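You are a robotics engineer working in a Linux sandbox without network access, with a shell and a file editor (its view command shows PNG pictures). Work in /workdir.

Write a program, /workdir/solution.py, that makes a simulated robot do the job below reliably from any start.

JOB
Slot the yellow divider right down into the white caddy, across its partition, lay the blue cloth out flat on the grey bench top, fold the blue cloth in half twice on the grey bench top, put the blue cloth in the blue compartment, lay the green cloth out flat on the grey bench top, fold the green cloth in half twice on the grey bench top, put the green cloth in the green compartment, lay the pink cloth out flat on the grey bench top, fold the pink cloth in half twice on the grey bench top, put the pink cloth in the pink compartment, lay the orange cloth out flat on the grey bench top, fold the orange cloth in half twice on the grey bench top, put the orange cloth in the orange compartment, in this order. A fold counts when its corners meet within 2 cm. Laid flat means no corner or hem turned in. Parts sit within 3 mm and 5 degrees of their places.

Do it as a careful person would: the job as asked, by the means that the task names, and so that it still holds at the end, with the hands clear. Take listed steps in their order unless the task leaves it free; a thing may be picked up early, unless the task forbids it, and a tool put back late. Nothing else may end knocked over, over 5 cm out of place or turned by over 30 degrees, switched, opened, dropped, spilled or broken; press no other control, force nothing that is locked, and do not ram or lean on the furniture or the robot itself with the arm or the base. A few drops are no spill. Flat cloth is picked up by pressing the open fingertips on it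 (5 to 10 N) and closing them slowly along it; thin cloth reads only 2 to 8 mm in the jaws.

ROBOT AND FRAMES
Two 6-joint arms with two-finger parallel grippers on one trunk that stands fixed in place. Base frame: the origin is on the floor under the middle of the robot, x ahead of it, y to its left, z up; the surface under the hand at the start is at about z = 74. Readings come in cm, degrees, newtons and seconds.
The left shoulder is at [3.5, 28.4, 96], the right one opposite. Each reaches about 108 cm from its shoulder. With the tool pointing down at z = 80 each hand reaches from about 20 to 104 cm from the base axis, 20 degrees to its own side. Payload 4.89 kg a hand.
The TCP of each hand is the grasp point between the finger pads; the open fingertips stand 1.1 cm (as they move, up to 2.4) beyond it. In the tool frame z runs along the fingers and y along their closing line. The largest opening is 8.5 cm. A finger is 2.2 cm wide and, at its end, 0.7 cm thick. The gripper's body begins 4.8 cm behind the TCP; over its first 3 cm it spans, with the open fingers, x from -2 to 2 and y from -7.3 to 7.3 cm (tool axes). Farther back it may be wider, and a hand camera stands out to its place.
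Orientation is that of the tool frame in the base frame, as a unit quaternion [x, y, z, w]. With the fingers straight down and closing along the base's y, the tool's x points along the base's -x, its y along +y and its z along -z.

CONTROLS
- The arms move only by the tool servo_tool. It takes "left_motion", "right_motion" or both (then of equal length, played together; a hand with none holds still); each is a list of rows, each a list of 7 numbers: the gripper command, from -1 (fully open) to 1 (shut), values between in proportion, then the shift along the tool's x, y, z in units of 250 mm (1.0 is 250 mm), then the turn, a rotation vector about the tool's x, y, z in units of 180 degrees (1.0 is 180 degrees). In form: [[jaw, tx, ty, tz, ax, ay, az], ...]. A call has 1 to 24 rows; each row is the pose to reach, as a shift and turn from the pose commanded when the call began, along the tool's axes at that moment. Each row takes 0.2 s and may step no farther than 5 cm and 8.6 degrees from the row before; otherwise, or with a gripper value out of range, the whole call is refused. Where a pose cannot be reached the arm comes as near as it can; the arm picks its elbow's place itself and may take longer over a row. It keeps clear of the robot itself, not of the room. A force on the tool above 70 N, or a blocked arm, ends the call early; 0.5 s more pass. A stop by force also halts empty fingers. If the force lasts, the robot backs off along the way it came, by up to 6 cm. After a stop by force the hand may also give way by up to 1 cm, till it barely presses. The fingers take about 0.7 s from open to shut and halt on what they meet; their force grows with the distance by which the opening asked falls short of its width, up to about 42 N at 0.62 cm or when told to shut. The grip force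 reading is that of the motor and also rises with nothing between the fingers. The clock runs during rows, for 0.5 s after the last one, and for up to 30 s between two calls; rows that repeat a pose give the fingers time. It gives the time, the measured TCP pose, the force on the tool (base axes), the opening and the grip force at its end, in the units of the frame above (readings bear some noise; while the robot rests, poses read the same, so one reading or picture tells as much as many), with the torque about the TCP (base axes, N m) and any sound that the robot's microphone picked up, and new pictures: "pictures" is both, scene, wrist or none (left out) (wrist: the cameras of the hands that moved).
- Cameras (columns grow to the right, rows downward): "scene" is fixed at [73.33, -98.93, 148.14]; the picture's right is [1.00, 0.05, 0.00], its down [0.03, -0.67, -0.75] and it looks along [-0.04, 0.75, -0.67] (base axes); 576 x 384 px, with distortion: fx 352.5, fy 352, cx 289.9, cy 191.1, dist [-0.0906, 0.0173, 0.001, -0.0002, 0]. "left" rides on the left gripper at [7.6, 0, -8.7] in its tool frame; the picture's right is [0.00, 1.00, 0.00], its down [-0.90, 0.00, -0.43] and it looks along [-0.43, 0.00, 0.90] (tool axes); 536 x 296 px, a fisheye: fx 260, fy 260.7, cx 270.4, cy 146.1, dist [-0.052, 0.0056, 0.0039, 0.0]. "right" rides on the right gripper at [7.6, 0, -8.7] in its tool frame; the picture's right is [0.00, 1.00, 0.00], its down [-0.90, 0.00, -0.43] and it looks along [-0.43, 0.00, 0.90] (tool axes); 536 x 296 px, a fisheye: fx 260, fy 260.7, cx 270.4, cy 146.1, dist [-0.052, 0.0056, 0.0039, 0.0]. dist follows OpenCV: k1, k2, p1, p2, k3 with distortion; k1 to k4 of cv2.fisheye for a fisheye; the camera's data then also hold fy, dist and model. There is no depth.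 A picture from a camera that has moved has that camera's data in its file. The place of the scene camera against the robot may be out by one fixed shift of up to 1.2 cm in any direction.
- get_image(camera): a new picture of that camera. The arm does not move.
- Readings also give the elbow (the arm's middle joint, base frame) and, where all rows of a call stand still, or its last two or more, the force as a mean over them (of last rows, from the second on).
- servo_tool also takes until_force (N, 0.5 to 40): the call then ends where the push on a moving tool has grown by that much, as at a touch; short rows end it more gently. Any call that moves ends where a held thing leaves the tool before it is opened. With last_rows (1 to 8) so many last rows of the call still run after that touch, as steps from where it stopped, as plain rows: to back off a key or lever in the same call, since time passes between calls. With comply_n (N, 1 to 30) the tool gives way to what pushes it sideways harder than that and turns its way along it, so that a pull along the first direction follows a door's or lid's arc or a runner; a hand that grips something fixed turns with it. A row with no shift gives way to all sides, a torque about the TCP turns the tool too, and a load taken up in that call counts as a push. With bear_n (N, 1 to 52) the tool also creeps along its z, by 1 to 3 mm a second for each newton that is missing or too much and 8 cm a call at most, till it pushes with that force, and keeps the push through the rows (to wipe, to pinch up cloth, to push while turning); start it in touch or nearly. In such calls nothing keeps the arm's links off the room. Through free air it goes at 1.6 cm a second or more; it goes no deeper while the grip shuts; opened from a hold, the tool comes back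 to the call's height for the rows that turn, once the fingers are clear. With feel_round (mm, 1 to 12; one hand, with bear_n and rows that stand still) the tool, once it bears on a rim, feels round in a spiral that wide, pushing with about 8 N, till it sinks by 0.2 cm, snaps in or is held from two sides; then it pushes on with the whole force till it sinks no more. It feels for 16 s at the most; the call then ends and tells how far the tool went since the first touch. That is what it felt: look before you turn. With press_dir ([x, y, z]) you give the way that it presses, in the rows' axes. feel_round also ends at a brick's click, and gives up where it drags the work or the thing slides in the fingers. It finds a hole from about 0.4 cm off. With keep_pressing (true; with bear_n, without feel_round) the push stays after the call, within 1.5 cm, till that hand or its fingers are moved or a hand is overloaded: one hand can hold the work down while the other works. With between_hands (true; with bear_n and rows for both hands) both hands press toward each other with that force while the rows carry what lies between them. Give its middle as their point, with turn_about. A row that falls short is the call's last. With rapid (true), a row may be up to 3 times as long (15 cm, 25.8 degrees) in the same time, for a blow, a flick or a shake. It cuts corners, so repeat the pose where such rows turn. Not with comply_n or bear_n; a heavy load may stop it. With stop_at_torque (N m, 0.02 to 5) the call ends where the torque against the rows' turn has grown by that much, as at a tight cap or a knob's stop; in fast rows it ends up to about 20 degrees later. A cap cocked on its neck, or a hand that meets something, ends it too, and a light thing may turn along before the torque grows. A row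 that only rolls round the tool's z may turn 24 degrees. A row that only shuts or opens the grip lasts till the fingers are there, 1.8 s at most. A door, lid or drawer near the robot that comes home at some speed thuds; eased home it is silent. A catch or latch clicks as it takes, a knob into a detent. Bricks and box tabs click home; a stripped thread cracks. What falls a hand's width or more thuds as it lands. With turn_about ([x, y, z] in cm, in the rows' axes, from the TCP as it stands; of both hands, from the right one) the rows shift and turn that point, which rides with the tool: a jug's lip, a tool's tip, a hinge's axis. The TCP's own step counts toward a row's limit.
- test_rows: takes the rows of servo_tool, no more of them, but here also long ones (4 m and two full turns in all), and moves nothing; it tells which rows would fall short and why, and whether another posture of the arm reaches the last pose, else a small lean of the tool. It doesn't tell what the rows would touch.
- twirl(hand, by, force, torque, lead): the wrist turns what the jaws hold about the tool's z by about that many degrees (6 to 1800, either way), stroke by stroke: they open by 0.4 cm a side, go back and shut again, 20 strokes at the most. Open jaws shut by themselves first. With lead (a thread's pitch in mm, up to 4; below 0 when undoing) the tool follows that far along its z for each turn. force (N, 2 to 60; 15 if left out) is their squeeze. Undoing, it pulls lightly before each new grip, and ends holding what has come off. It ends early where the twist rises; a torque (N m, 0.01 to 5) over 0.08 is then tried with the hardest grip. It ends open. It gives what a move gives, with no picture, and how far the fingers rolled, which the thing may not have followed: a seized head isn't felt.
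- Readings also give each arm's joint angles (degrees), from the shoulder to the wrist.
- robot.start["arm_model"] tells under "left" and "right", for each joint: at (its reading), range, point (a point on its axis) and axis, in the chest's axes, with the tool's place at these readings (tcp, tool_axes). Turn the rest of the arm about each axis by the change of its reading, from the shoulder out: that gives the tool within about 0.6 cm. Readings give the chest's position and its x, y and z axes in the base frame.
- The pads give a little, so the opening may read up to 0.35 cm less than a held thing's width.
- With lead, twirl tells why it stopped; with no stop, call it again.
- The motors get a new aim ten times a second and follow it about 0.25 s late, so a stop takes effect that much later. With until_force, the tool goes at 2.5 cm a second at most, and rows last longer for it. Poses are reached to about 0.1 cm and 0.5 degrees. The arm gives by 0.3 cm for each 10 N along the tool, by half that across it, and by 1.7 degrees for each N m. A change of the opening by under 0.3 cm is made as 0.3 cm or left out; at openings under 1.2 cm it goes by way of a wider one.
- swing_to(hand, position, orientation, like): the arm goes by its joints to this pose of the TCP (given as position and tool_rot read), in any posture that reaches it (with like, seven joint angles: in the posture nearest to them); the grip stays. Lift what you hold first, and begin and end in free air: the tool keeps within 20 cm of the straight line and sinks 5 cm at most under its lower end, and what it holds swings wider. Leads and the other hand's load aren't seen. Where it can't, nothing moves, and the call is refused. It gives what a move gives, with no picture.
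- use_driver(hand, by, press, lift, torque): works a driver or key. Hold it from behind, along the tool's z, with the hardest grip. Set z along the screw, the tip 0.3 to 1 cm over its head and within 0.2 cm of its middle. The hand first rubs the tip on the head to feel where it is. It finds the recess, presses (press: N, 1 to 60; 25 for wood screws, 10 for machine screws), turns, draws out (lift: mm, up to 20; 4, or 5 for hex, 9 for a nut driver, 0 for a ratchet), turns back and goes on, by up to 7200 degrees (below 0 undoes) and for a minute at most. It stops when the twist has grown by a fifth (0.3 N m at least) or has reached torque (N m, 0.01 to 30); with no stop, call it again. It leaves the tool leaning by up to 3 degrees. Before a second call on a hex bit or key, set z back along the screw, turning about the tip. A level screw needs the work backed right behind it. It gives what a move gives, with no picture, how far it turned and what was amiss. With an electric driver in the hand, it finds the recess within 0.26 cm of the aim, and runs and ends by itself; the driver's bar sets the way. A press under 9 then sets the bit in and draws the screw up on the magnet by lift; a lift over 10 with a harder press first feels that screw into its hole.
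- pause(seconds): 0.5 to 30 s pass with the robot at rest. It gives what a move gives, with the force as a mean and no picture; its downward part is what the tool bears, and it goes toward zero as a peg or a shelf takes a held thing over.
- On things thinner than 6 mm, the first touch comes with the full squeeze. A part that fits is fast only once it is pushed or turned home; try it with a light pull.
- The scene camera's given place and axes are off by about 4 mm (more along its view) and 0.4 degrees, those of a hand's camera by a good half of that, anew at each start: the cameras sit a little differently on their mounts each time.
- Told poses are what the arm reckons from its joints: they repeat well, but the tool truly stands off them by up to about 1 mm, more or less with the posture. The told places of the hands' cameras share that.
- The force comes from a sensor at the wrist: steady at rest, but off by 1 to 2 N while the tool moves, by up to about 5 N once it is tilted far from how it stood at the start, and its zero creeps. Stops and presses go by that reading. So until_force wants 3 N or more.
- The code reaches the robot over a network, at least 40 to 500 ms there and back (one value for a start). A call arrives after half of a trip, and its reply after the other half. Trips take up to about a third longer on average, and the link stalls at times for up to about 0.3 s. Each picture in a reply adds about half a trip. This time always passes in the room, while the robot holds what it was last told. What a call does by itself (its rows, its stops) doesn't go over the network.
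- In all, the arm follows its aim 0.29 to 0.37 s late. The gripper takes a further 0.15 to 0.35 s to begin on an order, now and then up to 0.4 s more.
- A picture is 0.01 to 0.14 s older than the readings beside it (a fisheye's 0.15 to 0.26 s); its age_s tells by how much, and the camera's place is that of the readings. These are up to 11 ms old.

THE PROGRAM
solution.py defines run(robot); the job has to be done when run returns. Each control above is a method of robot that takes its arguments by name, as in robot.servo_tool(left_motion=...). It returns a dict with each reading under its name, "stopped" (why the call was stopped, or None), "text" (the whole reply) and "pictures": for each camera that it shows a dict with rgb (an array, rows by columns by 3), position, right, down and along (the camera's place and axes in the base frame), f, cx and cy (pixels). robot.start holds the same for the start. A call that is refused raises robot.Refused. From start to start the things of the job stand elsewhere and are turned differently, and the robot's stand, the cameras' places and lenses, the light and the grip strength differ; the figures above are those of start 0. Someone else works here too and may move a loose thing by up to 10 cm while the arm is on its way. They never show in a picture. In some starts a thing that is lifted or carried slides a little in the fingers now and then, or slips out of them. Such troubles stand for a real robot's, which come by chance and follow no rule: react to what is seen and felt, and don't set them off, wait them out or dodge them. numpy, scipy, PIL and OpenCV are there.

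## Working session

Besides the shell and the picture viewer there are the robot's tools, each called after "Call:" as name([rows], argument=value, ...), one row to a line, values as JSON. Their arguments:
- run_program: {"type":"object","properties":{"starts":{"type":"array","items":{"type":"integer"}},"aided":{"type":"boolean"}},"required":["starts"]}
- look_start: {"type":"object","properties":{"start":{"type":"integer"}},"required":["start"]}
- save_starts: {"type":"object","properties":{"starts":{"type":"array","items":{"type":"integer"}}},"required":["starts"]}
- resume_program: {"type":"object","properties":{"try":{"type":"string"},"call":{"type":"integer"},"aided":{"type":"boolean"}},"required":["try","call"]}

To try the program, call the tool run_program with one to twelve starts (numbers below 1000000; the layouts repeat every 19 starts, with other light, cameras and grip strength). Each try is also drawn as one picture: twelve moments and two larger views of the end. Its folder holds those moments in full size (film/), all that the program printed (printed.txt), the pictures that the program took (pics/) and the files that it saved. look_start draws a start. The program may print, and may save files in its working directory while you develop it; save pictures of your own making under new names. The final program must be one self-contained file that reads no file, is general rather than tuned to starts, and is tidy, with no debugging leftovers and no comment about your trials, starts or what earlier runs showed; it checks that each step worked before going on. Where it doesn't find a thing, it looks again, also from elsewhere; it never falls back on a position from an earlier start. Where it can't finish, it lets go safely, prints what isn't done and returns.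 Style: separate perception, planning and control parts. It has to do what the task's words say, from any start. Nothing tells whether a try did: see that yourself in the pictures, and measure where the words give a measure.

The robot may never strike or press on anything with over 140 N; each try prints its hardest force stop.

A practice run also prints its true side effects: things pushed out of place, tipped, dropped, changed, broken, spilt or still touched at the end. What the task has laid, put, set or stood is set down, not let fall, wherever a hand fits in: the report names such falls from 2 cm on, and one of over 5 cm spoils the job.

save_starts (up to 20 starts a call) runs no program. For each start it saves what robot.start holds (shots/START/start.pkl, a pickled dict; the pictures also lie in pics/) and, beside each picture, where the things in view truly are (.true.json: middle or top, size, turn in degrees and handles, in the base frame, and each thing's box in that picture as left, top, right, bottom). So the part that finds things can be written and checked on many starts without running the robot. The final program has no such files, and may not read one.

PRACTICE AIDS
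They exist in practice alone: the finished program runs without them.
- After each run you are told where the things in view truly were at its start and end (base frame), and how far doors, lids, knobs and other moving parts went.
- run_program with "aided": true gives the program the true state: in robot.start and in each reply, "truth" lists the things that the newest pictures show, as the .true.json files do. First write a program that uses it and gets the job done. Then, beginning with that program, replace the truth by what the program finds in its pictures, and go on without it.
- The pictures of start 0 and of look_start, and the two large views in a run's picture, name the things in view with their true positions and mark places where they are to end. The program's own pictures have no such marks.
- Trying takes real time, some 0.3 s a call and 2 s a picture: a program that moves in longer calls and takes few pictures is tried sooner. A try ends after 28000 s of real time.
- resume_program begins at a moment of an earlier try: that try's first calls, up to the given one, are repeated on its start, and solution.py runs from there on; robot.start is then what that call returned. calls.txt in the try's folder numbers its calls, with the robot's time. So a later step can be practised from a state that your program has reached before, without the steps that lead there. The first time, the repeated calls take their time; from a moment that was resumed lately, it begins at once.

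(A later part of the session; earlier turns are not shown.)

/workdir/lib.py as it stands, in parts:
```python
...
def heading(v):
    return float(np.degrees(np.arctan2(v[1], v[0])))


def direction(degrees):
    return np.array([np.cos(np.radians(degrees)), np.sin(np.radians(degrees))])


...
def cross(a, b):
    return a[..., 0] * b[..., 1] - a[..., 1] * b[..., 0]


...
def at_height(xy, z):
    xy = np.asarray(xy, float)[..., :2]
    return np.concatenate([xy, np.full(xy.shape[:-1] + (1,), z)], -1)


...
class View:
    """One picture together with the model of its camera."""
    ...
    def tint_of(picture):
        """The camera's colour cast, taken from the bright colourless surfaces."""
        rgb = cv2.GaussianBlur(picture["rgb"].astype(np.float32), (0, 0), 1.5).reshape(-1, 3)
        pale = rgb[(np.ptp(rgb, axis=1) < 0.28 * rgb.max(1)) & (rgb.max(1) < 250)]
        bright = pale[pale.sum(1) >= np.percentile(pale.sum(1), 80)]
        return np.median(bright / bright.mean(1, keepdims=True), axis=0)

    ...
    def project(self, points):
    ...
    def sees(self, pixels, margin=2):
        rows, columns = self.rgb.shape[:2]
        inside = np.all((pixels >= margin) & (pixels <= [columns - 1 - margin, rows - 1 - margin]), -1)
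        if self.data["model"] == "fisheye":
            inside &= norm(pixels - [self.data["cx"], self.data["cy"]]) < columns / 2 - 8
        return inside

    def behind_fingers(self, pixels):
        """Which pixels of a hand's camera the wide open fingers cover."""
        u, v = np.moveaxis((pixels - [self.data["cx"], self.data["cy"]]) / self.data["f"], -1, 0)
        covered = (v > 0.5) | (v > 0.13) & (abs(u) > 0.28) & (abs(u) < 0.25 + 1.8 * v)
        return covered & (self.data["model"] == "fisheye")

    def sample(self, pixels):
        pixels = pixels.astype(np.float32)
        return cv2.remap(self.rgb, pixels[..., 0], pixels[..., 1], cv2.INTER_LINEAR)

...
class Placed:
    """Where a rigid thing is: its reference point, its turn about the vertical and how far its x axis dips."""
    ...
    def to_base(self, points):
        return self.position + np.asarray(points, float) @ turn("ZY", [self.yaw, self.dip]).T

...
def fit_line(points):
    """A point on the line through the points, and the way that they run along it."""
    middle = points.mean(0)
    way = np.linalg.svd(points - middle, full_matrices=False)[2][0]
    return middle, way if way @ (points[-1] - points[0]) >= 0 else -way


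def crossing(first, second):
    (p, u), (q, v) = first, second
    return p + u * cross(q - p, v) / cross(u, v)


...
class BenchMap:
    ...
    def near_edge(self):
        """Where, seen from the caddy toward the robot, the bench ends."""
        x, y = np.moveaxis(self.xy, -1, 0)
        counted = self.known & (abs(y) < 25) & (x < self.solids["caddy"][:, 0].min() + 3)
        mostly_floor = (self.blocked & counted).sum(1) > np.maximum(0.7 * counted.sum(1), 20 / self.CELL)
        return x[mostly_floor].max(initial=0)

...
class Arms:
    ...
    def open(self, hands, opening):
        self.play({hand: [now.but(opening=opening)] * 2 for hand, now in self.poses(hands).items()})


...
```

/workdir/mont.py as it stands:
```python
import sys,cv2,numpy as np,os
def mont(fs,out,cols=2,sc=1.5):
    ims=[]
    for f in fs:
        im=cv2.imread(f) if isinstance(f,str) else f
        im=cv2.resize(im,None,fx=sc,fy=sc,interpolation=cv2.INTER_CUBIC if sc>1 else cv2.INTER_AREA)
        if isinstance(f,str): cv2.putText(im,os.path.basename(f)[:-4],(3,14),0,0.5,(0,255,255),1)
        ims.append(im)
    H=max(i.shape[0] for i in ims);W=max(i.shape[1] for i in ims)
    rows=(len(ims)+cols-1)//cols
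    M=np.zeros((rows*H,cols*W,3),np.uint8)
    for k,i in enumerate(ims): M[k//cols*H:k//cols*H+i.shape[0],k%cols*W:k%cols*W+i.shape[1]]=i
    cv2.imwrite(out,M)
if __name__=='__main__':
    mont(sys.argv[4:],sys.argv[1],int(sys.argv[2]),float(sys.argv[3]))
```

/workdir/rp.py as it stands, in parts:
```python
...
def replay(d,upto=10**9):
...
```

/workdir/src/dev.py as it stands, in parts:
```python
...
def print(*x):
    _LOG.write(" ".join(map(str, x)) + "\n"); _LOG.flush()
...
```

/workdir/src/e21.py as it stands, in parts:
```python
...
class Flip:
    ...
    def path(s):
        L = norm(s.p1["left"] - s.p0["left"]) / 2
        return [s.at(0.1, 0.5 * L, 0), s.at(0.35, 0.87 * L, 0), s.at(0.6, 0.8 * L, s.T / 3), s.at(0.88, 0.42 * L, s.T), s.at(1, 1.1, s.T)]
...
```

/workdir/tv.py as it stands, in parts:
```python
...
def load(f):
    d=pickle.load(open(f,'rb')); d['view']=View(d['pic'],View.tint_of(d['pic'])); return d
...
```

```bash
cd /workdir && cat rp.py t19.py pv.py; ls runs/041_start209 | head -40
```

```text
import pickle,glob,sys
from lib import *
from mont import mont
def replay(d,upto=10**9):
    fs=[f for f in sorted(glob.glob(f'runs/{d}/v*.pkl')) if int(f[-8:-4])<=upto]; b=BenchMap(); tint={}
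    c=np.array(pickle.load(open(fs[0],'rb'))['truth']['white cloth caddy']['centre'])
    b.solids['caddy']=rectangle(c,0,36,36); b.solids['stand']=rectangle(c+[0,21,0],0,*STAND_SIZE)
    for f in fs:
        x=pickle.load(open(f,'rb')); v=View(x['pic'],tint.setdefault(x['cam'],View.tint_of(x['pic'])))
        if 'look_down' in x['who']: b.update(v,74)
    R=Reach(pickle.load(open('shots/0/start.pkl','rb')))
    return b,v,x['truth'],R
def mapim(r,*polys):
    im=np.dstack([np.uint8(255-80*r.hindrance)]*3); im=cv2.resize(im,None,fx=3,fy=3,interpolation=0)
    for p in polys: cv2.polylines(im,[np.int32(((p-r.bench.xy[0,0])/0.5*3+1)[:,::-1])],True,(0,0,255))
    return np.ascontiguousarray(im[150:660,270:780][::-1,::-1])
from rp import *
T=[]
for a in sys.argv[2:]:
    d,ns=a.split(':')
    for n in ns.split(','):
        x=pickle.load(open(f'runs/{d}/v{int(n):04d}.pkl','rb')); v=View(x['pic'],View.tint_of(x['pic']))
        col=[c for c in CLOTHS if c+' cloth' in x['truth']]; p=v.position+v.data['along']*np.array(1.0)*(v.position[2]-74)/-v.data['along'][2]
        t=min((x['truth'][c+' cloth'] for c in col),key=lambda t:norm(np.array(t['centre'])-p)); q=np.array(t['own_corners'])
        h=max(11,norm(q[:,:2]-t['centre'][:2]).max()+2); top=TopView(v,74.6,t['centre'],h,h/150)
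        im=np.ascontiguousarray(np.uint8(np.clip(top.rgb/np.percentile(top.rgb,90)*255,0,255))[:,:,::-1])
        for c in q: cv2.circle(im,tuple(np.int32((c[:2]-top.origin)/top.cell)[::-1].tolist()),2,(0,0,255),-1)
        im=np.ascontiguousarray(im[::-1,::-1]); cv2.putText(im,f"{d[-3:]}#{n}",(2,12),0,0.45,(0,0,255),1); T.append(im)
mont(T,'v/a.png',int(sys.argv[1]),1)
import sys,pickle,glob,cv2,numpy as np
from mont import mont
T=[]
for a in sys.argv[3:]:
    d,ns=a.split(':')
    for n in ns.split(','):
        x=pickle.load(open(f'runs/{d}/v{int(n):04d}.pkl','rb')); im=np.ascontiguousarray(x['pic']['rgb'][:,:,::-1])
        if x['cam']!='scene' and sys.argv[2]!='1': im=np.ascontiguousarray(im[:230,120:420])
        cv2.putText(im,f"{d[-3:]}#{n}",(2,12),0,0.45,(0,0,255),1); T.append(im)
mont(T,'v/a.png',int(sys.argv[1]),float(sys.argv[2]))
calls.txt
film
film.png
log.txt
pics
printed.txt
solution.py
v0001.pkl
v0003.pkl
v0005.pkl
v0007.pkl
v0009.pkl
v0011.pkl
v0016.pkl
v0027.pkl
v0032.pkl
v0037.pkl
v0047.pkl
v0064.pkl
v0066.pkl
v0075.pkl
v0077.pkl
v0079.pkl
v0085.pkl
```

```bash
cd /workdir && cat > t22.py <<'E'
from rp import *
def measure_edge(view, rough):
    """The bench's near edge, from the steepest fall in brightness along a rough guess; its x axis points inward."""
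    inward, along = np.meshgrid(np.arange(-4, 4.01, 0.1), np.arange(-25, 25.01, 0.5), indexing="ij")
    points = rough.to_base(at_height(np.stack([inward, along], -1), 0))
    pixels = view.project(points)
    hsv = cv2.cvtColor(view.sample(pixels), cv2.COLOR_RGB2HSV)
    rise = ndimage.gaussian_filter(hsv[..., 2] * (1 - hsv[..., 1]), (1.5, 1), order=(1, 0))
    clear = (view.sees(pixels) & ~view.behind_fingers(pixels)).all(0) & (hsv[-25:, :, 1].mean(0) < 0.1)
    found = points[rise.argmax(0), np.arange(len(clear)), :2][clear]
    if len(found) < 30: return None
    point, way = np.median(found, 0), direction(rough.yaw + 90)
    for tolerance in (1.0, 0.4, 0.2):
        near = abs(cross(way, found - point)) < tolerance
        if near.sum() < 25: return None
        point, way = fit_line(found[near])
    return Placed(at_height(crossing((point, way), (np.zeros(2), direction(0))), rough.position[2]), heading(way) - 90), near.sum(), len(found)
import os
for d in sorted(glob.glob('runs/041_*')):
    d=os.path.basename(d); out=[]; tint={}
    b,_,T,_=replay(d,30); xe=T['white cloth caddy']['centre'][0]-21.5; r=b.near_edge()
    for f in sorted(glob.glob(f'runs/{d}/v*.pkl')):
        x=pickle.load(open(f,'rb'))
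        if x['cam']=='scene': continue
        v=View(x['pic'],tint.setdefault(x['cam'],View.tint_of(x['pic'])))
        e=measure_edge(v,Placed(np.array([r,0,74.]),0))
        if e: out.append(f"{f[-6:-4]}:{e[0].position[0]-xe:.2f}/{e[0].yaw:.1f}/{e[1]}of{e[2]}")
    print(d[-3:],round(r-xe,1),*out[:6])
E
python3 t22.py; python3 pv.py 3 1 041_start209:11,27 041_start212:11,27 041_start216:11,27
```

```text
209 -0.5 11:0.22/0.3/34of34 16:0.35/0.2/57of57 27:-0.22/0.3/91of91 32:-0.20/0.2/60of60 37:-0.27/0.2/91of91 47:0.45/0.4/51of51
211 0.0 11:0.42/0.3/33of33 16:0.41/0.0/96of96 27:0.20/0.0/71of71 32:0.10/0.0/85of85 58:0.13/0.2/62of62 60:0.13/0.2/62of62
212 -0.5 11:0.05/0.4/34of34 16:-0.46/0.3/93of93 27:-0.26/0.2/71of71 32:-0.27/0.2/70of70 42:-0.08/0.1/84of84 58:-0.40/0.0/54of54
213 -0.5 11:0.14/0.4/34of34 16:-0.36/0.2/94of94 27:-0.17/-0.3/72of72 32:-0.18/-0.2/72of72 58:0.03/-0.1/49of49 60:0.03/-0.1/49of49
215 -0.5 11:0.02/-0.1/51of51 16:-0.18/-0.2/31of31 28:0.01/-0.2/88of88 33:0.00/0.0/45of45 38:0.01/-0.2/92of92 48:-0.11/-0.3/59of59
216 -0.5 11:-0.19/0.3/33of33 16:0.00/0.0/56of56 27:-0.10/0.0/100of100 32:-0.06/-0.1/65of65 42:-0.10/0.0/90of90 58:0.15/-0.4/45of45
218 0.0 11:-0.10/0.0/40of40 16:0.19/0.0/94of94 28:0.10/0.0/33of33 31:0.06/-0.2/44of44 34:0.01/-0.1/52of52 39:0.04/-0.1/82of82
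220 0.5 16:-0.04/0.2/87of87 27:0.87/0.2/71of71 32:0.93/0.2/71of71 42:0.55/0.1/38of38 58:0.76/0.3/63of63 60:0.76/0.3/63of63
222 0.0 11:-0.37/0.2/41of41 16:-0.28/0.2/41of41 28:0.16/0.2/54of54 33:0.16/0.2/99of99 38:0.16/0.2/95of95 48:0.20/0.1/62of62
226 -0.5 16:0.01/-0.0/97of97 32:0.30/0.0/83of83 37:0.31/-0.1/84of84 47:0.30/0.0/70of70
227 0.0 16:-0.20/0.0/77of77 28:0.34/-0.2/99of99 33:0.33/-0.1/87of87 43:0.34/-0.2/90of90 59:0.00/0.0/40of40 61:-0.08/-0.2/39of39
229 -0.5 11:-0.36/-0.3/42of42 16:-0.40/-0.0/43of43 28:0.07/0.1/96of96 33:0.10/0.0/48of48 38:0.05/0.1/96of96 48:-0.40/0.0/54of54
```

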